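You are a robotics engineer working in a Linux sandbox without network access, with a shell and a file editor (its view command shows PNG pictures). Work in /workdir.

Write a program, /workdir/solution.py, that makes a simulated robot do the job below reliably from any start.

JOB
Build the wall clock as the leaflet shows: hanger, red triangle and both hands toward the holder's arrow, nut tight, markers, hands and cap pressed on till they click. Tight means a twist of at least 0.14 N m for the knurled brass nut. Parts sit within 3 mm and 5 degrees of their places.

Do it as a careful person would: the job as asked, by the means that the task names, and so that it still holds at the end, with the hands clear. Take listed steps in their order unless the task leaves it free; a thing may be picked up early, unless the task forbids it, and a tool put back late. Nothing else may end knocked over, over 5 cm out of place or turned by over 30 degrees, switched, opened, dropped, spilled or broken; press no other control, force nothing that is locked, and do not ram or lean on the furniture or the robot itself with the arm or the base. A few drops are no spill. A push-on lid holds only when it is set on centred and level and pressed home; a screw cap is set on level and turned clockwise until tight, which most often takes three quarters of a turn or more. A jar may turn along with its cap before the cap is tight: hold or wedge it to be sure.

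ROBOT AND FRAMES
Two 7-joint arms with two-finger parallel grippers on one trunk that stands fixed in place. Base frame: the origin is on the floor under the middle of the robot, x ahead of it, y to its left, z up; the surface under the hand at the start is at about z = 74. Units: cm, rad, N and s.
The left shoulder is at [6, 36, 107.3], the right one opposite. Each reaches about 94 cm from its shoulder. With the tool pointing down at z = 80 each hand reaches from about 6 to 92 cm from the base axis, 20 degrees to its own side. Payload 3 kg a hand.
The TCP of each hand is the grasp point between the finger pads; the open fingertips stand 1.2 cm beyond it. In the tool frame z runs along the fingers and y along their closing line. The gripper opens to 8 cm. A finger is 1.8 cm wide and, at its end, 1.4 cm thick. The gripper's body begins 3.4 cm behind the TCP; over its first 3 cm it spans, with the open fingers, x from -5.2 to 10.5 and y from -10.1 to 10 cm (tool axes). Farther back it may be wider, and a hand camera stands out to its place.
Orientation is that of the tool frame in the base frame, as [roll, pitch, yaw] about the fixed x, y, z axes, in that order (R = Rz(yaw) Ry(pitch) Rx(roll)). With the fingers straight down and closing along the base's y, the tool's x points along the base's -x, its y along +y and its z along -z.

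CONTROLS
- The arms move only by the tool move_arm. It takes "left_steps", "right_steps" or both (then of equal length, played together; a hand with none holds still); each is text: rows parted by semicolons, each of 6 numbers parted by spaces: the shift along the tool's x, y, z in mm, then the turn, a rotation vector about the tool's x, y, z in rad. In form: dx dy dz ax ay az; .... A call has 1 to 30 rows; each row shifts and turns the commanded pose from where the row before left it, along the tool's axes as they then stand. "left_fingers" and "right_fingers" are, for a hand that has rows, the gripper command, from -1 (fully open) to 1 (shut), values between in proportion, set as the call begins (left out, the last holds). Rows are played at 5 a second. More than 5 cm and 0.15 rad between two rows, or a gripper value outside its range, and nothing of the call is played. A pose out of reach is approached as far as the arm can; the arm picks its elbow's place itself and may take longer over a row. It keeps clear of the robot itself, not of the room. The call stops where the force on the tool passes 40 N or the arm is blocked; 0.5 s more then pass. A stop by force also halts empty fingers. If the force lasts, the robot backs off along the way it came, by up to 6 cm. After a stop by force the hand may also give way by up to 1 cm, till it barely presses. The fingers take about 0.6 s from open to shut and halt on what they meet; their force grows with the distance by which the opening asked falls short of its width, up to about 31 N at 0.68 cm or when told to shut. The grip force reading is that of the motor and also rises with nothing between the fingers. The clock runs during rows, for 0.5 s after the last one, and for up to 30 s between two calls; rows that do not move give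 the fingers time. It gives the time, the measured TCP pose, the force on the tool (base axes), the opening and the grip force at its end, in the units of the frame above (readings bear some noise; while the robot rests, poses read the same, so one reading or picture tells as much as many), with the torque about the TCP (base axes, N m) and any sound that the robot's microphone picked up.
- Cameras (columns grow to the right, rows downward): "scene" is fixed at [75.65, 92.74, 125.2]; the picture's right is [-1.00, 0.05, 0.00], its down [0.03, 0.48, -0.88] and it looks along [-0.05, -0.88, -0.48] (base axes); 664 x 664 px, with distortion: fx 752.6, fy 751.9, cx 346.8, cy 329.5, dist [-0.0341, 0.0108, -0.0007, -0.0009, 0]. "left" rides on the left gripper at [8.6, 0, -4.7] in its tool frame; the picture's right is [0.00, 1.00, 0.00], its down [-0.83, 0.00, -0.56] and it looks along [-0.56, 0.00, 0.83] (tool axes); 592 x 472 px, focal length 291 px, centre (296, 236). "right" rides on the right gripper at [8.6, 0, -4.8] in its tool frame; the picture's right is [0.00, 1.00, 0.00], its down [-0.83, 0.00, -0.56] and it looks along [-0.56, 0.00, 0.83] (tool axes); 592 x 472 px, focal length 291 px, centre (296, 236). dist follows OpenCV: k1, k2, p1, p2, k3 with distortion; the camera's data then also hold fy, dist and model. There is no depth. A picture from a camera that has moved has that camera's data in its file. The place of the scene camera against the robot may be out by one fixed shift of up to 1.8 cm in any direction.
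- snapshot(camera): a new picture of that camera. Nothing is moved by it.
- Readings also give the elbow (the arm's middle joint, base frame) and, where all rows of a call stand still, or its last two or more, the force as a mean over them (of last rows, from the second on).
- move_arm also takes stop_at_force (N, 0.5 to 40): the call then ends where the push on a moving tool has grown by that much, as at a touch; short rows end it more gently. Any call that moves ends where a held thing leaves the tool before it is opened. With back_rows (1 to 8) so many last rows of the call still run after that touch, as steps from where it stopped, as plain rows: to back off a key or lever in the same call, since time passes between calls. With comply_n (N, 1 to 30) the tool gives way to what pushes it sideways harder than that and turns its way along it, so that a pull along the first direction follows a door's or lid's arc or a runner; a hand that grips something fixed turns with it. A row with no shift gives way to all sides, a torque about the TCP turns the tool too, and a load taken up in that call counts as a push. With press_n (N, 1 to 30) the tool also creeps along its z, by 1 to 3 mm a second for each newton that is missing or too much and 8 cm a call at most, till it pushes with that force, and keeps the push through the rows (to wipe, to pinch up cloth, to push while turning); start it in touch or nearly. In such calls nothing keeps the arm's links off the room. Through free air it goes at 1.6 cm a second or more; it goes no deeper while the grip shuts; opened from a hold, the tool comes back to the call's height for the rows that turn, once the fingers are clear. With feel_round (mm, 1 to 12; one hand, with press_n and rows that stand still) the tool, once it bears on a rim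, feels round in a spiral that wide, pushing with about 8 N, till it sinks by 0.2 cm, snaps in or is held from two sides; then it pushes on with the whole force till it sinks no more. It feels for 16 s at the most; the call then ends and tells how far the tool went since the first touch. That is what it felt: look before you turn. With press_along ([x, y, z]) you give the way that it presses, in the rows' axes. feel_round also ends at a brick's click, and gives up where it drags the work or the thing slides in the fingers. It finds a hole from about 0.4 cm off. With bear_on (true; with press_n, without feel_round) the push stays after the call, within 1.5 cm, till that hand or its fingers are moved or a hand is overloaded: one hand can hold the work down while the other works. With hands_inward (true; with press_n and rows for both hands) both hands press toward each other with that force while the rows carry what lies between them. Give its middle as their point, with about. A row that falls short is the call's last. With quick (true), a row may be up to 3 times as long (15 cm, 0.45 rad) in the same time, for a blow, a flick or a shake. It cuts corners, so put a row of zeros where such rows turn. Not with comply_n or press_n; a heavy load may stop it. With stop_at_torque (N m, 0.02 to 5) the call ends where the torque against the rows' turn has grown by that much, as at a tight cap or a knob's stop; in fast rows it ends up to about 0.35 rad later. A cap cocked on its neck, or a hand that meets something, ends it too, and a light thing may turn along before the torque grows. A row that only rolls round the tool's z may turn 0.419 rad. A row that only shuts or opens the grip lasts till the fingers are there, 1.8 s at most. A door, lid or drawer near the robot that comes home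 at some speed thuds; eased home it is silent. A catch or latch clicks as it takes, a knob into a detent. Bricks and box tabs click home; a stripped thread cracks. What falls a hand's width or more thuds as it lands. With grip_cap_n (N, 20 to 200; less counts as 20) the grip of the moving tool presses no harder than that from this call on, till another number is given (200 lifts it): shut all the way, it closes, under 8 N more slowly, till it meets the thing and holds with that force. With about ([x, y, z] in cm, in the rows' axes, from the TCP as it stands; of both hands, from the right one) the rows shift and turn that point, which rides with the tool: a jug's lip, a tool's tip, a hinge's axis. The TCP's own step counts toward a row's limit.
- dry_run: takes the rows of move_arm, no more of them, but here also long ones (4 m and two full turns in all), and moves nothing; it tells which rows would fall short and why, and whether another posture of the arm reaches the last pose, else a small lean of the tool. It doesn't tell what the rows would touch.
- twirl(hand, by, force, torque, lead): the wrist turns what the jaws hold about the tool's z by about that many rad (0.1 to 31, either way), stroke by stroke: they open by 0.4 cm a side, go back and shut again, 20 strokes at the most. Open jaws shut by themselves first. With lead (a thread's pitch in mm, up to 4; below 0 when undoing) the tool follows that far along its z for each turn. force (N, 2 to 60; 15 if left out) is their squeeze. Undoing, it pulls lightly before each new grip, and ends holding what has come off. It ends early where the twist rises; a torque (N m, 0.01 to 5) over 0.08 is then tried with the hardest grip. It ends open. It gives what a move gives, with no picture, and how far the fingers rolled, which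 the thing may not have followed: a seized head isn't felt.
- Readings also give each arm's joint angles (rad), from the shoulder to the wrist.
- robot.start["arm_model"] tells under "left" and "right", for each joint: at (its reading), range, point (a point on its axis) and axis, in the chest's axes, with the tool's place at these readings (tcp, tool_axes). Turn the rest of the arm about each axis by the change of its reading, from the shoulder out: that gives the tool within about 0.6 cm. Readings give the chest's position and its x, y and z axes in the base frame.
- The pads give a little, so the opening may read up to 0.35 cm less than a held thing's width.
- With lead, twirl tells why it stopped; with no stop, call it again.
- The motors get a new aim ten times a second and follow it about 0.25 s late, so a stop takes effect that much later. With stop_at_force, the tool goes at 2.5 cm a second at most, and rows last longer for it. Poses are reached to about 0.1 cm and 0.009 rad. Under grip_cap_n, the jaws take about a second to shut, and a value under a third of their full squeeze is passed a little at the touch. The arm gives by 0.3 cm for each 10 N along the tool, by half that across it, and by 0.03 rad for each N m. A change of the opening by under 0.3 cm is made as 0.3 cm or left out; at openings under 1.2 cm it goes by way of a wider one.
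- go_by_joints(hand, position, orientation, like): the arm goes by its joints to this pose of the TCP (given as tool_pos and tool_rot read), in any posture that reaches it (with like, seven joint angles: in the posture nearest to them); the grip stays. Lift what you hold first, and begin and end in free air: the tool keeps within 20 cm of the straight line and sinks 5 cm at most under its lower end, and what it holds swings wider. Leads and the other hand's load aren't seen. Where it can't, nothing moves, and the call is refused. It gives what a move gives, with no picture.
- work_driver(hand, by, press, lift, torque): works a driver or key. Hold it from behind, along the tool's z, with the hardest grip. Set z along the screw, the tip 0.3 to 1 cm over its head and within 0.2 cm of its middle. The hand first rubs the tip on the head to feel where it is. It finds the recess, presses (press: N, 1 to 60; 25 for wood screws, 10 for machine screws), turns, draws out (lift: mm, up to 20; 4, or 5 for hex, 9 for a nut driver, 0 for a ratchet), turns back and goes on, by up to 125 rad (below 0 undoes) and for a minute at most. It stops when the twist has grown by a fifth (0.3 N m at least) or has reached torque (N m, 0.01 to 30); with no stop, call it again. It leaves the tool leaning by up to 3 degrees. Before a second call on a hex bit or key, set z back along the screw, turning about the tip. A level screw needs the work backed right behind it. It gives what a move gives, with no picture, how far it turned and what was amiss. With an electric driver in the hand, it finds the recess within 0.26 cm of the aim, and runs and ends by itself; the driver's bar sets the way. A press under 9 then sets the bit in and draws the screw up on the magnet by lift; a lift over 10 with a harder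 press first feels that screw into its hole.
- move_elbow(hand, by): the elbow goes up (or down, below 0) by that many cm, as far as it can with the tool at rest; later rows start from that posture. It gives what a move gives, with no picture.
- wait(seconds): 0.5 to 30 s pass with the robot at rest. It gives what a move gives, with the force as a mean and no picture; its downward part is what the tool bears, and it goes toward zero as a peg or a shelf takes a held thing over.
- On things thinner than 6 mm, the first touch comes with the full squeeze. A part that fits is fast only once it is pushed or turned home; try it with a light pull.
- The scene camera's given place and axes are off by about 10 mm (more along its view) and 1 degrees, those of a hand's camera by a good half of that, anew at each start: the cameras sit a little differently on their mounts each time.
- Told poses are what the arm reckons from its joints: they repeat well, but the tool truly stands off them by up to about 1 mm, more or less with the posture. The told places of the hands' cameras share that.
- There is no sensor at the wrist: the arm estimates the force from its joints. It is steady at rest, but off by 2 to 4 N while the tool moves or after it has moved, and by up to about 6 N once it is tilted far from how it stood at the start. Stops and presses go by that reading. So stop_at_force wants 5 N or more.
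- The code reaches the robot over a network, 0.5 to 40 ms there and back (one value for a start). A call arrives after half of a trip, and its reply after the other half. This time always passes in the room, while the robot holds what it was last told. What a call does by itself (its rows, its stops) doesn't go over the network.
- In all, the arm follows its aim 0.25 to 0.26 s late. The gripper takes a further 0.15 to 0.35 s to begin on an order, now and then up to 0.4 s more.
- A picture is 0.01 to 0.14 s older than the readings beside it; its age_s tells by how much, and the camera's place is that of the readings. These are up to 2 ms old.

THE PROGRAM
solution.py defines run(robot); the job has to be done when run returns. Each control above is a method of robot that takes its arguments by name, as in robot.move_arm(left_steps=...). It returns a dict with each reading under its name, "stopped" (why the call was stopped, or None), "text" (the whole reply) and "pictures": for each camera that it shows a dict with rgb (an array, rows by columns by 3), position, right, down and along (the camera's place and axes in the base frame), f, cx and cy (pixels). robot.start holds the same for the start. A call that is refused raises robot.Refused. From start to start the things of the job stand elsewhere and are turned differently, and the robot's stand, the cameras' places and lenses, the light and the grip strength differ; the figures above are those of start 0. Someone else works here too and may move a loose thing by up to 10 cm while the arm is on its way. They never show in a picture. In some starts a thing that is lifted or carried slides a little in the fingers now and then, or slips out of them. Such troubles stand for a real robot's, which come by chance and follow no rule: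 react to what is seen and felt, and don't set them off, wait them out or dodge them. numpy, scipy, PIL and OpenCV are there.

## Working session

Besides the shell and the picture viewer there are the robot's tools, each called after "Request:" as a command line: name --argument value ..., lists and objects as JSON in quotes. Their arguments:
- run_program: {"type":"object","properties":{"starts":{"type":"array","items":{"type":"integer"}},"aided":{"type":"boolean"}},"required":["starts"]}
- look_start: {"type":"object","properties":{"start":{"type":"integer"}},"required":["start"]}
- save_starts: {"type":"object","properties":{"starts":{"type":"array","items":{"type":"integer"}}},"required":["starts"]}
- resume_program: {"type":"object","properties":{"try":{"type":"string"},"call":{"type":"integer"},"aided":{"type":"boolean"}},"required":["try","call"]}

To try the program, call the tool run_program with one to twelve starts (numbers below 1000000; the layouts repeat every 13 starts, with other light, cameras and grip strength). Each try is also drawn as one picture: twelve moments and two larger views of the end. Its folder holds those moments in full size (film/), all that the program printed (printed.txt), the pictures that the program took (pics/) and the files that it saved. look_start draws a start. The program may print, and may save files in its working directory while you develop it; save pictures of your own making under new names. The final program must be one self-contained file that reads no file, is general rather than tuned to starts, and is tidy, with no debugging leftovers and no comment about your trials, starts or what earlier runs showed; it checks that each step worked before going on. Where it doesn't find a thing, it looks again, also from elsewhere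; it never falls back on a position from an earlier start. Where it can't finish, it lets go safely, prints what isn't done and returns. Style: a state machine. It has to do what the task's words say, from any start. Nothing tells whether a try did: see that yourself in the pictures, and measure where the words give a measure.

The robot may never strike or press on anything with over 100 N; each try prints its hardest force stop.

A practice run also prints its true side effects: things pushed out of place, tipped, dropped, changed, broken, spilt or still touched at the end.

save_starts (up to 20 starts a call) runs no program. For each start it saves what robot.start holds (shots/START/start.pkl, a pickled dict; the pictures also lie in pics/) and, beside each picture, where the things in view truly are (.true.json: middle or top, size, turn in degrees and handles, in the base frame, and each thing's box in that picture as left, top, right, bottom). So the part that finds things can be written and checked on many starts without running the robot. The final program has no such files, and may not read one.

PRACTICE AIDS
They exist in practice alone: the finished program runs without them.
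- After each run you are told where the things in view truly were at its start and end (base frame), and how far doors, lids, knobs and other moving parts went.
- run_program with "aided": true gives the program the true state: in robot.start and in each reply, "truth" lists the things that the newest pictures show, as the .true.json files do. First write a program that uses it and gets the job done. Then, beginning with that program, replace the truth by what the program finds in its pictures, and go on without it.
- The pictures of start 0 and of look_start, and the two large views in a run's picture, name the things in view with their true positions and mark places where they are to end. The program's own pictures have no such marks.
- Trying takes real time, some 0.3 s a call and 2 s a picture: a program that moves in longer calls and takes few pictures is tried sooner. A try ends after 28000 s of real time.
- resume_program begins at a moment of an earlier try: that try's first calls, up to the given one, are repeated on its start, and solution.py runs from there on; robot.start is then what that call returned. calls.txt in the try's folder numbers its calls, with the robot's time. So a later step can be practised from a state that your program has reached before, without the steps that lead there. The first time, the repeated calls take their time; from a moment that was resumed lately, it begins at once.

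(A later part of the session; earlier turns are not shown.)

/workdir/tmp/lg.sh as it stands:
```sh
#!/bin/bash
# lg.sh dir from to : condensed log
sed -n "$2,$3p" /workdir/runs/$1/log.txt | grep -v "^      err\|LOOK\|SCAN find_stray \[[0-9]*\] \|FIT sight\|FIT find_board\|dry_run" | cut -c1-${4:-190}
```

```bash
cd /workdir; a=$(grep -n "INJECT white marker 14" runs/043_start17/log.txt | cut -d: -f1); tmp/lg.sh 043_start17 $a 9999 150 | grep "MOVED\|GRASP\|MEAS\|PRINT\|STATE lay\|stop_at_force=6" | head -48;  a=$(grep -n "INJECT minute" runs/043_start22/log.txt | cut -d: -f1); tmp/lg.sh 043_start22 $a 9999 160 | grep "MOVED\|GRASP\|MEAS\|PRINT\|STATE lay\|STATE drag\|STOP\|FIT find_on" | head -90
```

```text
PRINT INJECT white marker 14 26 [ 70.94   1.67   6.08  -0.24   0.38 -71.52]
PRINT white marker: injected drop
   MOVED small white marker [71.0, 1.6, 74.9] -59.0 135
   MEAS [205, 206] [  70.97    1.43    1.03 -107.28   82.32   52.5 ] d [-0.06 -0.02  0.    0.    0.    0.  ] 0.81 T marker [71.0, 1.6, 74.9] -59.0 135
   MEAS [205, 206] [  71.37    1.88    0.48   34.97  -31.16 -120.  ] d [  0.04  -0.08  -0.06 -12.66  -3.66   0.  ] 0.70 T marker [71.0, 1.6, 74.9] -59
   MEAS [205, 206] [ 72.82   2.63   0.65  -0.   -90.   180.  ] d [ 0.02 -0.03  0.    0.    0.    0.  ] 0.45 T marker [71.0, 1.6, 74.9] -59.0 135
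   MEAS [205, 206] [ 71.35   1.85   0.47  32.71 -29.79   0.  ] d [  0.35   0.37  -0.28  32.71 -29.79   0.  ] 0.69 T marker [71.0, 1.6, 74.9] -59.0 135
   GRASP right [71.1   1.59  1.36 52.5   1.15 -0.  ] lean after 2.38 w 1.3 2.6 [0. 0. 2.] cpu 1.1
STATE lay_down white marker call 862 t 1633.0
   #866 r 14 [ 69.14 -33.02   1.5 ] F [-2.4 -0.5  1.4] tz 0.02 op 1.17 31.0 stop_at_force=6 STOP stopped in row 14 (right hand): the force on the tool
   MOVED small white marker [68.3, -33.6, 74.7] -33.0 90
   MEAS [210, 211] [ 68.28 -33.81   0.65 -77.94  45.    60.  ] d [-0.    0.01  0.    0.    0.    0.  ] 0.69 T marker [68.3, -33.6, 74.7] -33.0 90
   MEAS [210, 211] [  68.72  -33.56    1.03 -135.22    0.     90.  ] d [-0.   -0.01  0.    0.    0.    0.  ] 0.55 T marker [68.3, -33.6, 74.7] -33.0 9
   MEAS [210, 211] [ 68.52 -33.44   1.    -0.   179.94   0.  ] d [ 0.06 -0.06  0.    0.    0.    0.  ] 0.52 T marker [68.3, -33.6, 74.7] -33.0 90
   MEAS [210, 211] [ 68.49 -33.39   0.     0.     0.     0.  ] d [ 0.02 -0.    0.    0.    0.    0.  ] 0.45 T marker [68.3, -33.6, 74.7] -33.0 90
   GRASP right [  68.79  -32.92    1.38 -120.     37.86    0.  ] lean after -0.91 w 1.3 2.6 [0. 0. 2.] cpu 0.6
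STATE lay_down white marker call 884 t 1685.0
   #887 r 14 [ 68.8  -33.41   2.05] F [-2.4 -1.3  2.8] tz -0.1 op 1.17 31.1 stop_at_force=6
   MOVED small white marker [69.6, -32.1, 74.7] -34.0 90
   MEAS [215, 216] [ 69.53 -32.29   0.65 -71.4   54.79  52.5 ] d [ 0.02 -0.    0.    0.    0.    0.  ] 0.75 T marker [69.6, -32.1, 74.7] -34.0 90
   MEAS [215, 216] [ 69.78 -31.95   1.    -0.   179.94   0.  ] d [ 0.03 -0.05  0.    0.    0.    0.  ] 0.53 T marker [69.6, -32.1, 74.7] -34.0 90
   MEAS [215, 216] [ 69.73 -32.     1.03 -95.61  95.61  45.  ] d [-0.02  0.02  0.    0.    0.    0.  ] 0.40 T marker [69.6, -32.1, 74.7] -34.0 90
   MEAS [215, 216] [ 69.55 -32.29   0.69 -67.15  51.45  45.  ] d [ -0.16  -0.29   0.15 -28.26  12.56   0.  ] 0.74 T marker [69.6, -32.1, 74.7] -34.0 9
   GRASP right [  70.16  -31.48    1.38 -127.5    37.86    0.  ] lean after -0.91 w 1.3 2.6 [0. 0. 2.] cpu 0.7
STATE lay_down white marker call 904 t 1722.5
   #907 r 14 [ 68.7  -33.17   2.06] F [-1.5 -1.1  3.5] tz 0.05 op 1.17 30.8 stop_at_force=6
   MEAS [220, 221] [ 69.8  -32.31   0.65 -71.4   54.79  52.5 ] d [ 0.02 -0.01  0.    0.    0.    0.  ] 0.72 T marker [69.9, -32.2, 74.7] -38.0 90
   MEAS [220, 221] [  70.24  -32.19    1.03 -107.28  -82.32  127.5 ] d [ 0. -0.  0.  0.  0.  0.] 0.51 T marker [69.9, -32.2, 74.7] -38.0 90
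   MEAS [220, 221] [ 70.07 -31.98   1.    -0.   179.94   0.  ] d [-0.01 -0.02  0.    0.    0.    0.  ] 0.49 T marker [69.9, -32.2, 74.7] -38.0 90
   MEAS [220, 221] [ 70.16 -31.82   0.     0.     0.     0.  ] d [-0.05 -0.03  0.    0.    0.    0.  ] 0.40 T marker [69.9, -32.2, 74.7] -38.0 90
   GRASP right [  70.43  -31.49    1.38 -127.5    37.86    0.  ] lean after -0.91 w 1.3 2.6 [0. 0. 2.] cpu 0.7
STATE lay_down white marker call 925 t 1762.9
   #928 r 14 [ 68.68 -33.22   2.14] F [-1.3 -1.7  0.7] tz -0.12 op 1.17 31.2 stop_at_force=6 STOP stopped in row 14 (right hand): the force on the too
   MEAS [225, 226] [ 69.41 -32.15   0.65 -71.4   54.79  52.5 ] d [0.01 0.01 0.   0.   0.   0.  ] 0.78 T marker [69.5, -32.0, 74.7] -38.0 90
   MEAS [225, 226] [  69.88  -32.06    1.03 -107.28  -82.32  127.5 ] d [-0.03 -0.02  0.    0.    0.    0.  ] 0.48 T marker [69.5, -32.0, 74.7] -38.0 9
   MEAS [225, 226] [ 69.71 -31.79   1.    -0.   179.94   0.  ] d [0.01 0.03 0.   0.   0.   0.  ] 0.56 T marker [69.5, -32.0, 74.7] -38.0 90
   MEAS [225, 226] [ 69.44 -32.13   0.7  -64.26  52.75  45.  ] d [ -0.16  -0.27   0.17 -25.37  13.86   0.  ] 0.80 T marker [69.5, -32.0, 74.7] -38.0 9
   GRASP right [  69.66  -31.82    1.38 -307.5    30.32   -0.  ] lean after 2.10 w 1.3 2.6 [0. 0. 2.] cpu 0.7
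STATE lay_down white marker call 946 t 1806.2
   #949 r 14 [ 69.02 -32.85   1.61] F [-3.5 -2.3  1.4] tz -0.03 op 1.17 30.9 stop_at_force=6 STOP stopped in row 14 (right hand): the force on the too
   MEAS [230, 231] [ 69.26 -32.78   0.65 -71.4   54.79  52.5 ] d [0.01 0.02 0.   0.   0.   0.  ] 0.79 T marker [69.3, -32.6, 74.7] -38.0 90
   MEAS [230, 231] [  69.83  -32.46    1.03 -107.28  -82.32  127.5 ] d [-0.05  0.03  0.    0.    0.    0.  ] 0.42 T marker [69.3, -32.6, 74.7] -38.0 9
   MEAS [230, 231] [ 69.7  -32.31   1.    -0.   179.94   0.  ] d [-0.03 -0.03  0.    0.    0.    0.  ] 0.42 T marker [69.3, -32.6, 74.7] -38.0 90
   MEAS [230, 231] [ 69.44 -32.33   0.     0.     0.     0.  ] d [ 0.02 -0.05  0.    0.    0.    0.  ] 0.38 T marker [69.3, -32.6, 74.7] -38.0 90
   GRASP right [  69.69  -32.21    1.26 -127.5     1.76    0.  ] lean after -1.54 w 1.3 2.6 [0. 0. 2.] cpu 0.6
STATE lay_down white marker call 967 t 1846.9
   #970 r 14 [ 69.11 -32.76   1.53] F [-1.6 -1.5  0.5] tz 0.1 op 1.2 30.9 stop_at_force=6 STOP stopped in row 14 (right hand): the force on the tool c
   MEAS [235, 236] [ 69.39 -32.69   0.65 -71.4   54.79  52.5 ] d [0.03 0.01 0.   0.   0.   0.  ] 0.71 T marker [69.5, -32.5, 74.7] -40.0 90
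PRINT INJECT minute hand 17 22 [ 73.42   8.12   8.56   0.07   0.1  -19.76]
PRINT minute hand: injected drop
   MEAS [307, 308] [73.43  4.66  1.6  90.   -0.    0.19] d [-0.01  0.06  0.    0.    0.    0.19] 0.79 T marker [73.0, 7.1, 78.5] -3.0 0
   MEAS [307, 308] [ 73.42   3.18   0.9    0.     0.   132.06] d [-0.02  0.01  0.    0.    0.   -0.3 ] 0.49 
   MEAS [307, 308] [ 72.89   3.16   1.7  131.95 122.34 -46.13] d [ 0.02 -0.01  0.    0.    0.    1.03] 0.49 
   GRASP right [  73.43    3.14    1.6  -269.8    45.88   -0.28] lean after -0.77 w 1.4 2.7 [0. 0. 2.] cpu 0.4
   #1260 r 5 [73.42  3.01  1.84] F [ 0.4 -1.4 -3.1] tz 0.1 op 2.71 0.3 stop_at_force=5 STOP stopped in row 5 (right hand): the force on the tool changed by as m
   #1263 r 4 [73.56  3.15  4.13] F [ 1.1 -0.8 -2.3] tz 0.05 op 0.0 17.3 STOP stopped in row 4 (right hand): the held thing left the tool; the commanded pose is 
PRINT minute hand: the right arm was stopped: stopped in row 4 (right hand): the held thing left the tool; the commanded pose is now the measured one
   MEAS [315, 316] [ 74.06   8.98   4.94 -62.36  69.53 -50.11] d [ 0.02  0.03 -0.06  1.28  5.89 -5.11] 0.78 T marker [73.0, 7.1, 78.5] -3.0 0
   MEAS [315, 316] [ 74.49   9.31   4.3    0.     0.   -52.74] d [-0.   -0.01  0.    0.    0.    2.45] 0.43 
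   MEAS [315, 316] [  74.25    9.81    5.1  -148.59 -101.48  122.27] d [ 0.   -0.01  0.    0.    0.   -2.06] 0.44 
   GRASP none
STATE drag_part minute hand call 1279 t 2335.4
   #1282 l 16 [74.35  9.15  6.92] F [1.  1.7 1.6] tz 0.02 op 0.0 0.0 stop_at_force=5 STOP stopped in row 14 (left hand): the force on the tool changed by as muc
   MEAS [319, 320] [ 74.13   8.96   4.9  -61.81  67.4  -41.2 ] d [-0.08 -0.15 -0.1  -7.02 -4.   11.3 ] 0.73 T marker [73.0, 7.1, 78.5] -3.0 0
   MEAS [319, 320] [  74.12    9.73    5.1  -141.13 -111.63  127.84] d [ 0.01  0.05  0.    0.    0.   -0.5 ] 0.36 
   MEAS [319, 320] [  74.65    9.45    4.3     0.      0.   -176.65] d [ 0.05  0.02  0.    0.    0.   -1.14] 0.43 
   GRASP none
STATE drag_part minute hand call 1296 t 2385.2
PRINT minute hand: the minute hand can't be reached
   MEAS [323, 324] [ 74.11   8.98   5.51 -63.71  68.72 -38.49] d [-0.11 -0.16  0.51 -8.92 -2.68 14.01] 0.62 T marker [73.0, 7.1, 78.5] -3.0 0
   MEAS [323, 324] [  74.07    9.67    5.1  -141.13 -111.63  127.03] d [-0.06  0.05  0.    0.    0.   -1.31] 0.33 
   MEAS [323, 324] [ 74.38   9.18   4.3    0.     0.   -49.08] d [ 0.   -0.04  0.    0.    0.    2.1 ] 0.43 T marker [73.0, 7.1, 78.5] -3.0 0
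   GRASP none
STATE drag_part minute hand call 1307 t 2415.5
   MEAS [327, 328] [ 74.3    9.11   5.   -54.79  71.4  -46.98] d [-0.1  -0.07  0.    0.    0.    5.52] 0.68 T marker [73.2, 7.1, 78.5] -2.0 0
   MEAS [327, 328] [  74.56    9.2     5.09 -134.97 -108.29  126.06] d [ 0.26 -0.47 -0.01  6.17  3.34 -2.28] 0.46 
   MEAS [327, 328] [ 74.27   9.72   4.3    0.     0.   -50.62] d [-0.03  0.05  0.    0.    0.    0.56] 0.40 
   GRASP none
STATE drag_part minute hand call 1324 t 2465.3
   #1327 l 16 [74.6   9.3   6.88] F [-1.   0.6  1.7] tz -0.01 op 0.0 18.4 stop_at_force=5 STOP stopped in row 15 (left hand): the force on the tool changed by a
   MEAS [331, 332] [ 74.43   9.24   5.   -63.64  63.64 -40.56] d [ 0.04 -0.    0.    0.    0.    4.44] 0.68 T marker [73.2, 7.2, 78.5] -2.0 0
   MEAS [331, 332] [  74.61    9.38    5.1  -132.98 -121.23  130.01] d [ 0.02 -0.06  0.    0.    0.   -2.35] 0.48 
   MEAS [331, 332] [  74.58    9.37    4.3     0.      0.   -174.86] d [ 0.07 -0.07  0.    0.    0.    0.65] 0.40 
   GRASP none
STATE drag_part minute hand call 1341 t 2514.3
   #1344 l 16 [74.72  9.54  6.89] F [-0.4  0.8  2.3] tz 0.01 op 0.0 17.7 stop_at_force=5 STOP stopped in row 15 (left hand): the force on the tool changed by as
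   MEAS [335, 336] [ 74.19   9.01   5.   -23.29  86.93 -72.97] d [-0.06 -0.03  0.    0.    0.    2.03] 0.55 T marker [73.2, 7.2, 78.5] -2.0 0
   MEAS [335, 336] [ 74.41   8.97   4.3    0.     0.   169.7 ] d [ 0.03 -0.01  0.    0.    0.    1.25] 0.40 T marker [73.2, 7.2, 78.5] -2.0 0
   MEAS [335, 336] [ 74.42   9.08   5.1    9.57 179.69  -3.69] d [ 0.04 -0.07  0.    0.    0.   -0.64] 0.35 T marker [73.2, 7.2, 78.5] -2.0 0
   MEAS [337, 338] [ 73.49   3.45   1.6   63.64 -63.64 134.23] d [ 0.02 -0.03  0.    0.    0.   -0.77] 0.34 
   MEAS [337, 338] [ 72.87   3.1    1.7  131.95 122.34 -48.93] d [-0.   -0.02  0.    0.    0.   -1.76] 0.49 
   MEAS [337, 338] [ 72.88   3.09   0.9    0.     0.   132.25] d [ 0.01  0.05  0.    0.    0.   -0.1 ] 0.45 
   MEAS [339, 340] [ 81.6   12.43   5.    83.15 -34.44 154.43] d [-0.01  0.01  0.    0.    0.   -3.07] 0.38 T marker [79.9, 11.2, 78.5] -63.0 0
   MEAS [342, 343] [ 74.28   9.04   5.   -23.29  86.93 -74.41] d [ 0.02 -0.03  0.    0.    0.    0.59] 0.71 T marker [73.2, 7.2, 78.5] -2.0 0
   MEAS [342, 343] [  74.47    9.07    5.1  -174.38  -44.38  102.76] d [-0.01 -0.03  0.    0.    0.   -1.52] 0.37 T marker [73.2, 7.2, 78.5] -2.0 0
   MEAS [342, 343] [  74.84    9.21    4.3     0.      0.   -180.75] d [ 0.03 -0.05  0.    0.    0.   -1.23] 0.39 T marker [77.1, 8.3, 78.5] -71.0 0
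   GRASP none
STATE drag_part minute hand call 1372 t 2597.8
   #1375 l 16 [74.59  9.12  6.91] F [-1.6 -0.5  2.1] tz -0.09 op 0.05 0.0 stop_at_force=5 STOP stopped in row 16 (left hand): the force on the tool changed by a
   MEAS [346, 347] [ 74.4    9.08   5.   -23.29  86.93 -71.6 ] d [-0.01 -0.02  0.    0.    0.    3.4 ] 0.70 T marker [73.2, 7.2, 78.5] -2.0 0
   MEAS [346, 347] [ 74.61   9.12   4.3    0.     0.   -76.74] d [-0.01  0.    0.    0.    0.    2.51] 0.40 T marker [73.2, 7.2, 78.5] -2.0 0
   MEAS [346, 347] [  74.66    9.71    5.1  -177.06  -32.07   99.31] d [ 0.03  0.02  0.    0.    0.   -0.96] 0.39 
   GRASP none
STATE drag_part minute hand call 1389 t 2646.8
   #1392 l 16 [74.65  9.24  6.9 ] F [-0.7 -0.7  1. ] tz -0.04 op 0.0 9.3 stop_at_force=5 STOP stopped in row 16 (left hand): the force on the tool changed by as
   MEAS [350, 351] [73.44  4.64  1.6  90.   -0.   -1.94] d [ 0.03  0.05  0.    0.    0.   -1.94] 0.67 
   MEAS [350, 351] [ 72.54   3.01  -0.27  -6.94  23.18 101.55] d [-0.88 -0.52 -1.17 -6.94 23.18 -6.74] 0.55 
   MEAS [350, 351] [ 73.42   3.52   1.7  178.7   21.11 -83.73] d [ 0.01 -0.02  0.    0.    0.   -0.47] 0.42 
   GRASP right [  73.44    3.12    1.6  -272.     45.85    2.79] lean after -0.77 w 1.4 2.7 [0. 0. 2.] cpu 0.5
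PRINT minute hand: the minute hand is no longer where it was
   MEAS [355, 356] [72.57  4.58  1.14 93.88  1.44 -1.09] d [-0.08  0.02 -0.46  3.88  1.44 -1.09] 0.84 
   MEAS [357, 358] [ 74.53   9.01   5.   -11.75  89.23 -78.71] d [ 0.02 -0.04  0.    0.    0.    3.79] 0.66 T marker [73.2, 7.2, 78.5] -2.0 0
   MEAS [357, 358] [ 74.72   9.02   4.3    0.     0.   -85.5 ] d [ 0.05  0.    0.    0.    0.   -2.24] 0.37 T marker [73.2, 7.2, 78.5] -2.0 0
   MEAS [357, 358] [  74.99    8.98    5.31  -59.38 -150.97 -140.52] d [   0.33   -0.05    0.21  119.49 -131.36 -236.78] 0.40 T marker [77.1, 8.3, 78.5] -71.0 0
   GRASP none
STATE drag_part minute hand call 1427 t 2751.7
   #1430 l 16 [74.83  9.06  6.9 ] F [0.  0.9 2.4] tz 0.03 op 0.0 17.8 stop_at_force=5 STOP stopped in row 14 (left hand): the force on the tool changed by as mu
   MEAS [361, 362] [ 74.67   9.02   5.   -11.75  89.23 -79.08] d [-0.07 -0.03  0.    0.    0.    3.42] 0.60 T marker [73.2, 7.2, 78.5] -2.0 0
   MEAS [361, 362] [  74.88    9.01    5.1  -178.87  -19.61   95.09] d [-0.   -0.01  0.    0.    0.   -1.16] 0.35 T marker [77.1, 8.3, 78.5] -71.0 0
   MEAS [361, 362] [ 74.86   9.     4.3    0.     0.   -82.71] d [-0.02 -0.02  0.    0.    0.    0.55] 0.37 T marker [77.1, 8.3, 78.5] -71.0 0
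   MEAS [363, 364] [ 73.43   4.64   1.6   90.    -0.   181.67] d [0.02 0.04 0.   0.   0.   1.67] 0.75 
   MEAS [363, 364] [ 73.4    3.16   0.79  68.84 143.74 -36.82] d [  0.07  -0.58  -0.92  46.73 -34.84 -29.76] 0.58 
   MEAS [363, 364] [ 73.59   3.11   0.03  -1.91 -13.91 110.39] d [  0.17  -0.53  -0.87  -1.91 -13.91   2.1 ] 0.57 
   GRASP right [  73.43    3.12    1.6  -273.43   45.78    4.78] lean after -0.77 w 1.4 2.7 [0. 0. 2.] cpu 0.5
   #1456 r 6 [73.67  2.89  3.3 ] F [ 0.1 -2.9 -0.8] tz -0.13 op 2.71 0.6 stop_at_force=12 STOP stopped in row 5 (right hand): the force on the tool changed by a
PRINT minute hand: the right arm was stopped: stopped in row 5 (right hand): the force on the tool changed by as much as was asked; the commanded pose now lies 
   MEAS [371, 372] [ 74.94   5.96   4.3    0.     0.   149.98] d [-0.04 -0.08  0.    0.    0.    1.58] 0.48 T marker [73.2, 7.2, 78.5] -2.0 0
   MEAS [371, 372] [ 74.95   5.97   5.1   93.01 154.04 -29.25] d [-0.03 -0.07  0.    0.    0.    1.87] 0.48 T marker [73.2, 7.2, 78.5] -2.0 0
   MEAS [371, 372] [ 75.31   6.61   4.97  51.44 -28.62 155.15] d [  0.05   0.14  -0.03 -26.5   16.38   5.15] 0.69 T marker [73.2, 7.2, 78.5] -2.0 0
   GRASP right [  74.68    5.47    5.91 -153.15  -30.91  -30.68] lean after 0.35 w 1.4 2.7 [0. 0. 2.] cpu 0.4
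   #1480 r 5 [74.46  5.09  6.15] F [-0.4 -0.9 -1.3] tz 0.04 op 2.69 0.0 stop_at_force=5 STOP stopped in row 5 (right hand): the force on the tool changed by as 
PRINT minute hand: the minute hand is not in the fingers
   MEAS [379, 380] [ 76.05   6.99   4.84  56.9  -16.72 171.04] d [  0.08  -0.34  -0.16 -32.33  -4.97  -1.46] 0.69 T marker [77.1, 8.3, 78.5] -71.0 0
   MEAS [379, 380] [ 75.86   6.27   4.3    0.     0.   -83.24] d [ 0.03 -0.08  0.    0.    0.    0.02] 0.38 T marker [77.1, 8.3, 78.5] -71.0 0
   MEAS [379, 380] [  75.86    6.26    5.1  -178.87  -19.61   95.42] d [ 0.03 -0.01  0.    0.    0.   -0.83] 0.39 T marker [77.1, 8.3, 78.5] -71.0 0
   GRASP right [  75.68    5.73    6.05 -132.43  -34.8   -23.71] lean after 0.35 w 1.4 2.0 [0. 0. 2.] cpu 0.6
PRINT minute hand: the minute hand is not in the fingers
   MEAS [385, 386] [ 73.64   3.13   1.6  -63.64 -63.64  44.58] d [-0.14 -0.    0.    0.    0.   -0.42] 0.52 
```

```bash
cd /workdir && wc -l src/*.py && cat src/p1*.py src/p2*.py src/p3*.py
```

```text
   130 src/dev.py
    93 src/p1_geometry.py
    91 src/p2_shapes.py
   153 src/p3_kit.py
   296 src/p4_vision.py
   178 src/p5_find.py
   397 src/p6_arms.py
   320 src/p7_plan.py
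   610 src/p8_job.py
  2268 total
"""Builds the wall clock kit with two arms, in the order of the leaflet.

The program is a state machine (class Job).  Every part is found in the hand cameras' pictures
by colour, measured by its edges, looked at again in the fingers and checked on its seat.

Units are cm, rad and N; the axes are the base's, with z counted from the table's top.  A thing's
pose is [x, y, z, tilt about x, tilt about y, yaw].  A hand's pose is [x, y, z, azimuth, lean,
roll]: its camera stands out toward the azimuth, and its fingers lean that way from straight down.
"""
from contextlib import suppress
from copy import copy
from dataclasses import dataclass
from enum import Enum
from itertools import islice, product

import cv2
import numpy as np
from numpy.lib.stride_tricks import sliding_window_view
from scipy.ndimage import gaussian_filter1d, maximum_filter1d
from scipy.optimize import least_squares
from scipy.spatial.transform import Rotation

# ----------------------------------------------------------------------------------- geometry

UP = np.array([0.0, 0.0, 1.0])
TURN = 2 * np.pi


def rotation(*vector):
    return cv2.Rodrigues(np.array(vector, float))[0]


def heading(angle):
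    return np.array([np.cos(angle), np.sin(angle), 0.0])


def bearing(vector):
    return np.arctan2(vector[1], vector[0])


def wrap(angle, period=TURN):
    return (angle + period / 2) % period - period / 2


def gap(a, b):
    """Distance between two places as seen from above."""
    return float(np.hypot(a[0] - b[0], a[1] - b[1]))


def level(place, yaw=0.0):
    """Pose of a thing that stands level."""
    return np.array([place[0], place[1], place[2], 0.0, 0.0, yaw])


def thing_axes(pose):
    return rotation(pose[3], pose[4], 0) @ rotation(0, 0, pose[5])


def thing_pose(place, axes):
    hinge = np.cross(UP, axes[:, 2])
    size = np.linalg.norm(hinge)
    tilt = hinge * np.arctan2(size, axes[2, 2]) / size if size > 1e-9 else np.zeros(3)
    return np.r_[place, tilt[:2], bearing(rotation(*-tilt) @ axes[:, 0])]


def tilt_of(pose):
    return float(np.hypot(pose[3], pose[4]))


def on(pose, points):
    """Base frame places of points given in a thing's own frame."""
    return np.asarray(points, float) @ thing_axes(pose).T + pose[:3]


def hand_axes(azimuth, lean=0.0, roll=0.0):
    return (rotation(0, 0, azimuth) @ np.diag([1.0, -1.0, -1.0])
            @ rotation(0, lean, 0) @ rotation(roll, 0, 0))


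def attitude(axes):
    """Azimuth, lean and roll of a hand's axes."""
    return np.array([bearing(axes[:, 0]), np.arcsin(axes[2, 0]), np.arctan2(-axes[2, 1], -axes[2, 2])])


def hand_pose(place, azimuth, lean=0.0, point=(0, 0, 0), roll=0.0):
    """The pose that brings a point of the tool frame to a place."""
    return np.r_[np.asarray(place[:3]) - hand_axes(azimuth, lean, roll) @ point, azimuth, lean, roll]


def moved(pose, shift=(0, 0, 0), up=0.0):
    return np.r_[pose[:3] + shift + up * UP, pose[3:]]


# ------------------------------------------------------------------------- outlines of things

# An edge lies between two faces, given by the elevations of their normals in degrees.  It
# counts where it stands against the background; a crease also where both faces are in view.
FOOT, BRIM = (-90, 0), (0, 90)
TOP, UNDERSIDE = (90, 90), (-90, -90)


class Shape:
    """The edges of a thing in its own frame.  Level edges run counter-clockwise."""

    def __init__(self, tint=None, lid=0.0):
        self.tint = tint
        self.lid = lid                # radius of a disc round the origin that hides what is under it
        self.points = np.zeros((0, 3))
        self.tangents = np.zeros((0, 3))
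        self.normals = np.zeros((0, 2, 3))
        self.creases = np.zeros(0, bool)
        self.walls = []

    def _add(self, points, tangents, faces, crease):
        rise = np.radians(faces)[None, :, None]
        normals = np.cos(rise) * np.cross(tangents, UP)[:, None] + np.sin(rise) * UP
        self.points = np.vstack([self.points, points])
        self.tangents = np.vstack([self.tangents, tangents])
        self.normals = np.vstack([self.normals, normals])
        self.creases = np.r_[self.creases, np.full(len(points), crease or faces[0] == faces[1])]
        return self

    def ring(self, radius, z, faces=TOP, centre=(0, 0), count=32, crease=False):
        angle = np.arange(count) * TURN / count
        cos, sin, zero = np.cos(angle), np.sin(angle), np.zeros(count)
        points = np.c_[centre[0] + radius * cos, centre[1] + radius * sin, zero + z]
        return self._add(points, np.c_[-sin, cos, zero], faces, crease)

    def line(self, start, end, z, faces=TOP, count=12):
        start, end = np.r_[start, z], np.r_[end, z]
        share = 0.05 + 0.9 * (np.arange(count)[:, None] + 0.5) / count
        along = (end - start) / np.linalg.norm(end - start)
        return self._add(start + share * (end - start), np.tile(along, (count, 1)), faces, False)

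    def polygon(self, corners, z, faces=TOP, count=12):
        for start, end in zip(corners, corners[1:] + corners[:1]):
            self.line(start, end, z, faces, count)
        return self

    def wall(self, radius, low, high, count=5):
        """The two flanks of a cylinder round the z axis."""
        self.walls.append((radius, low + (high - low) * (np.arange(count) + 0.5) / count))
        return self

    def stud(self, profile, creases=False):
        """A convex turned body; the profile lists (radius, z) from its foot to its top."""
        steps = np.diff(profile, axis=0)
        rises = [-90, *np.degrees(np.arctan2(-steps[:, 0], steps[:, 1])), 90]
        for k, (radius, z) in enumerate(profile):
            self.ring(radius, z, (rises[k], rises[k + 1]), crease=creases)
        return self.wall(*profile[0], profile[1][1])

    def tube(self, radius, height, bore):
        return self.stud([(radius, 0), (radius, height)], True).ring(bore, height).ring(bore, 0, UNDERSIDE)

    def outline(self, eye):
        """Points and tangents of the edges that an eye sees, all in the thing's frame."""
        facing = (self.normals * (eye - self.points)[:, None]).sum(2) > 0
        seen = (facing[:, 0] != facing[:, 1]) | (facing[:, 0] & self.creases)
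        points, tangents = [self.points[seen]], [self.tangents[seen]]
        away = np.hypot(eye[0], eye[1])
        for radius, heights in self.walls:
            if away > radius + 0.15 * abs(eye[2]):
                for sign in (1, -1):
                    flank = heading(bearing(eye) + sign * np.arccos(radius / away))
                    points.append(radius * flank + heights[:, None] * UP)
                    tangents.append(np.tile(UP, (len(heights), 1)))
        points, tangents = np.vstack(points), np.vstack(tangents)
        if self.lid and eye[2] > 0:
            crossing = points + (eye - points) * points[:, 2:] / (points[:, 2:] - eye[2])
            seen = (points[:, 2] >= 0) | (np.linalg.norm(crossing, axis=1) > self.lid)
            points, tangents = points[seen], tangents[seen]
        return points, tangents


def rectangle(length, width):
    x, y = length / 2, width / 2
    return [(x, -y), (x, y), (-x, y), (-x, -y)]


def circle(radius, z=0.0, count=24):
    return np.array([radius * heading(k * TURN / count) + z * UP for k in range(count)])


# ------------------------------------------------------------------------------------ the kit

WARM, DARK = (0.7, 0.0, -0.7), (-0.58, -0.58, -0.58)      # how wood and rubber differ from the rest

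HOLDER_SIZE, HOLDER_TOP = (23.54, 21.05), 0.87
HOLDER_FACE = rectangle(*HOLDER_SIZE)
HOLDER = Shape(WARM).polygon(HOLDER_FACE, 0, BRIM, count=25)
POCKET = np.array([-1.25, 0.0, 0.03])                     # in the holder's frame; x is the arrow
POCKET_WIDTH, POCKET_FLOOR, POCKET_WALL = 7.0, HOLDER_TOP + POCKET[2], 1.7
POCKET_PLAY = 0.033                                       # how far the movement can turn in it, either way
POSTS, POST_TOP = [POCKET + (x, y, 0) for x, y in rectangle(11.04, 11.04)], 3.25
CLAMPS, SCREWS = (2.35, 25.4), [POCKET + (0, y, 0) for y in (-11.7, 11.7)]
ARROW = np.array([[9.5, 0.5, 0], [9.5, -0.5, 0], [10.2, 0, 0]])

SHAFT_BRASS, SHAFT_SLEEVE, SHAFT_TIP = 4.2, 5.25, 6.7     # their tops, above the movement's foot
MOVEMENT_FACE, MOVEMENT_TOP = rectangle(5.57, 5.57), 1.92


def with_case(shape):
    return shape.polygon(MOVEMENT_FACE, MOVEMENT_TOP, BRIM, 16).polygon(MOVEMENT_FACE, 0.17, FOOT, 16)


def with_hanger(shape):
    corners = [(3.2, -0.9), (5.2, -0.9), (5.2, 0.9), (3.2, 0.9)]
    for start, end in zip(corners, corners[1:]):
        shape.line(start, end, 0.22, count=8)
    return shape.ring(0.39, 0.22, centre=(4.31, 0), count=12)


def with_shaft(shape):
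    shape.wall(0.26, 4.4, 5.2).wall(0.16, 5.5, 6.4).ring(0.11, SHAFT_TIP - 0.03, (30, 90), count=16)
    return shape.ring(0.26, SHAFT_SLEEVE, BRIM, count=12, crease=True)


CASE, HANGER = with_case(Shape()), with_hanger(Shape())
IN_POCKET = Shape().polygon(MOVEMENT_FACE, MOVEMENT_TOP, BRIM, 16).wall(0.395, 2.3, 4.1).wall(0.26, 4.4, 5.2)

DIAL_RADIUS, DIAL_THICK, STAND_RADIUS = 9.5, 1.0, 4.2
DIAL_STAND, DIAL_SEAT = 7.0, 4.3                          # its face, on the stand and in place
TRIANGLE = [(4.27, -1.22), (6.36, 0.0), (4.27, 1.22)]
HOLES = circle(7.8, count=12)                             # counter-clockwise from the triangle
GOLD_HOLES, WHITE_HOLES = (0, 3, 9, 6), (1, 2, 11, 4, 10, 8, 5, 7)        # the far ones first
PIN, PIN_RADIUS = 0.75, 0.24


def dial_shape(filled=(), bare=False):
    """The dial, with its face's middle as origin and markers standing in some holes."""
    shape = Shape().ring(DIAL_RADIUS, 0, BRIM, count=120).ring(DIAL_RADIUS, -DIAL_THICK, FOOT, count=120)
    for k, hole in enumerate(HOLES[:, :2]):
        gold = k in GOLD_HOLES
        if k in filled:
            shape.ring(0.75 if gold else 0.45, 1.08, (45, 90), hole, 12, crease=True)
            shape.ring(0.95 if gold else 0.65, 0.88, TOP, hole, 12)
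        else:
            shape.ring(1.17 if gold else 0.62, 0, TOP, hole, 16).ring(0.285, 0, TOP, hole, 10)
    return (shape.ring(0.43, 0, count=16) if bare else shape).polygon(TRIANGLE, 0, count=6)


@dataclass(eq=False)
class Tray:
    name: str
    size: tuple
    top: float
    bars: tuple = ()               # the middles of the tops of the bars that carry its flat parts


BAR = (0.8, 3.9)
BOARD = Tray("parts board", (25, 11), 0.8, bars=((-9, 2.75, 0.8), (-3, 2.75, 0.8)))
BLOCK = Tray("marker block", (25, 8.4), 1.4)
ON_SIDE, FLIPPED = np.pi / 2, np.pi - 1e-3


@dataclass(eq=False)
class Part:
    """A part that is pinched, with the middle of its underside as origin."""
    name: str
    colour: str
    radius: float                  # where it is pinched
    height: float
    shape: Shape
    seat: float                    # where it ends
    bite: float                    # how far below its top the fingertips reach
    sink: tuple                    # heights over its seat: to which it is lowered, and at which it is on
    tray: Tray = None
    slots: list = ()               # where it waits, in the tray's frame
    rests: tuple = (0.0,)          # the tilts at which it may lie after a fall
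    holes: tuple = (None,)         # of the dial, which take it; None is the middle
    pin: float = 0.0
    body: float = 0.0              # half the width of a case under the pinched part
    blade: float = 0.0             # how far a blade or hanger stands out along its x
    clicks: bool = False
    resting: float = 0.0           # how high over its seat it stays when it is only set on

    @property
    def entry(self):
        """The height over its seat at which it meets what takes it."""
        if self.body:
            return POCKET_WALL - POCKET_FLOOR
        return self.pin or POCKET_FLOOR + SHAFT_TIP - self.seat

    @property
    def extent(self):
        return max(self.radius, self.blade)

    @property
    def hull(self):
        """Points on it, of which one is the lowest however it lies."""
        return np.vstack([self.shape.points, circle(self.radius), -self.pin * UP])

    @property
    def skin(self):
        """Points that show its colour from all sides."""
        if self.body:
            return circle(0.75 * self.body, MOVEMENT_TOP, 8)
        spine = [(share * self.blade, 0, 0.12) for share in (0.35, 0.5, 0.65, 0.8) if self.blade]
        return np.vstack([circle(0.68 * self.radius, 0.6 * self.height, 8), *spine])


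def marker(name, colour, radius, columns, holes, propped):
    shape = Shape(lid=radius).stud([(radius, 0), (radius, 0.8), (radius - 0.2, 1.0)], creases=True) \
        .wall(PIN_RADIUS, -0.55, -0.05, 4).ring(0.12, -0.72, (-90, -30), count=8)
    return Part(name, colour, radius, 1.0, shape, seat=4.36, bite=0.68, sink=(0.1, 0.4), tray=BLOCK,
                slots=[(-10.5 + 4.2 * k, y, 0) for k in columns for y in (-2.2, 2.2)],
                rests=(0.0, *propped, ON_SIDE, FLIPPED), holes=holes, pin=PIN)


def clock_hand(name, colour, bore, widths, length, slot, seat, on_at):
    corners = [(1.0, -widths[0]), (length - 0.78, -widths[1]), (length, 0), (length - 0.78, widths[1]), (1.0, widths[0])]
    shape = Shape().tube(0.7, 0.8, bore)
    for start, end, count in zip(corners, corners[1:], (14, 4, 4, 14)):
        shape.line(start, end, 0.15, BRIM, count).line(start, end, 0.08, FOOT, count)
    return Part(name, colour, 0.7, 0.8, shape, seat, bite=0.6, sink=(0.0, on_at), tray=BOARD, slots=[slot],
                rests=(0.0, ON_SIDE, FLIPPED), blade=length, clicks=True)


MOVEMENT = Part("movement", "black", 0.395, SHAFT_BRASS, with_shaft(with_hanger(with_case(Shape()))),
                seat=POCKET_FLOOR, bite=0.95, sink=(-0.15, 0.35), rests=(0.0, 0.2, 0.45), body=2.8, blade=5.3)
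SPACER = Part("red spacer", "red", 1.4, 0.4, Shape().tube(1.4, 0.4, 0.45),
              seat=2.9, bite=0.65, sink=(0.35, 1.0), tray=BOARD, slots=BOARD.bars[:1])
WASHER = Part("washer", "steel", 1.05, 0.16, Shape().ring(1.05, 0.16).ring(0.455, 0.16),
              seat=4.3, bite=0.5, sink=(0.42, 0.55), tray=BOARD, slots=BOARD.bars[1:])
NUT = Part("nut", "brass", 1.1, 0.8, Shape().tube(1.11, 0.8, 0.435),
           seat=4.46, bite=0.6, sink=(0.3, 0.56), tray=BOARD, slots=[(3, 2.75, 0)], rests=(0.0, ON_SIDE), resting=0.4)
GOLD = marker("gold marker", "brass", 0.95, (0, 1), GOLD_HOLES, propped=[0.72])
WHITE = marker("white marker", "white", 0.65, (2, 3, 4, 5), WHITE_HOLES, propped=[0.96, 2.36])
HOUR = clock_hand("hour hand", "orange", 0.273, (0.455, 0.38), 4.38, (-10, -2.75, 0), 5.4, 0.45)
MINUTE = clock_hand("minute hand", "white", 0.171, (0.35, 0.27), 6.38, (1, -2.75, 0), 6.25, 0.9)
CAP = Part("cap", "black", 0.65, 1.1, Shape().stud([(0.65, 0), (0.65, 0.8), (0.5, 0.99), (0.2, 1.09)]),
           seat=7.1, bite=0.85, sink=(0.0, 0.3), tray=BOARD, slots=[(9, 2.75, 0)],
           rests=(0.0, ON_SIDE, 2.25, 2.7, FLIPPED), clicks=True)
SMALL_PARTS = (SPACER, WASHER, NUT, GOLD, WHITE, HOUR, MINUTE, CAP)
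```

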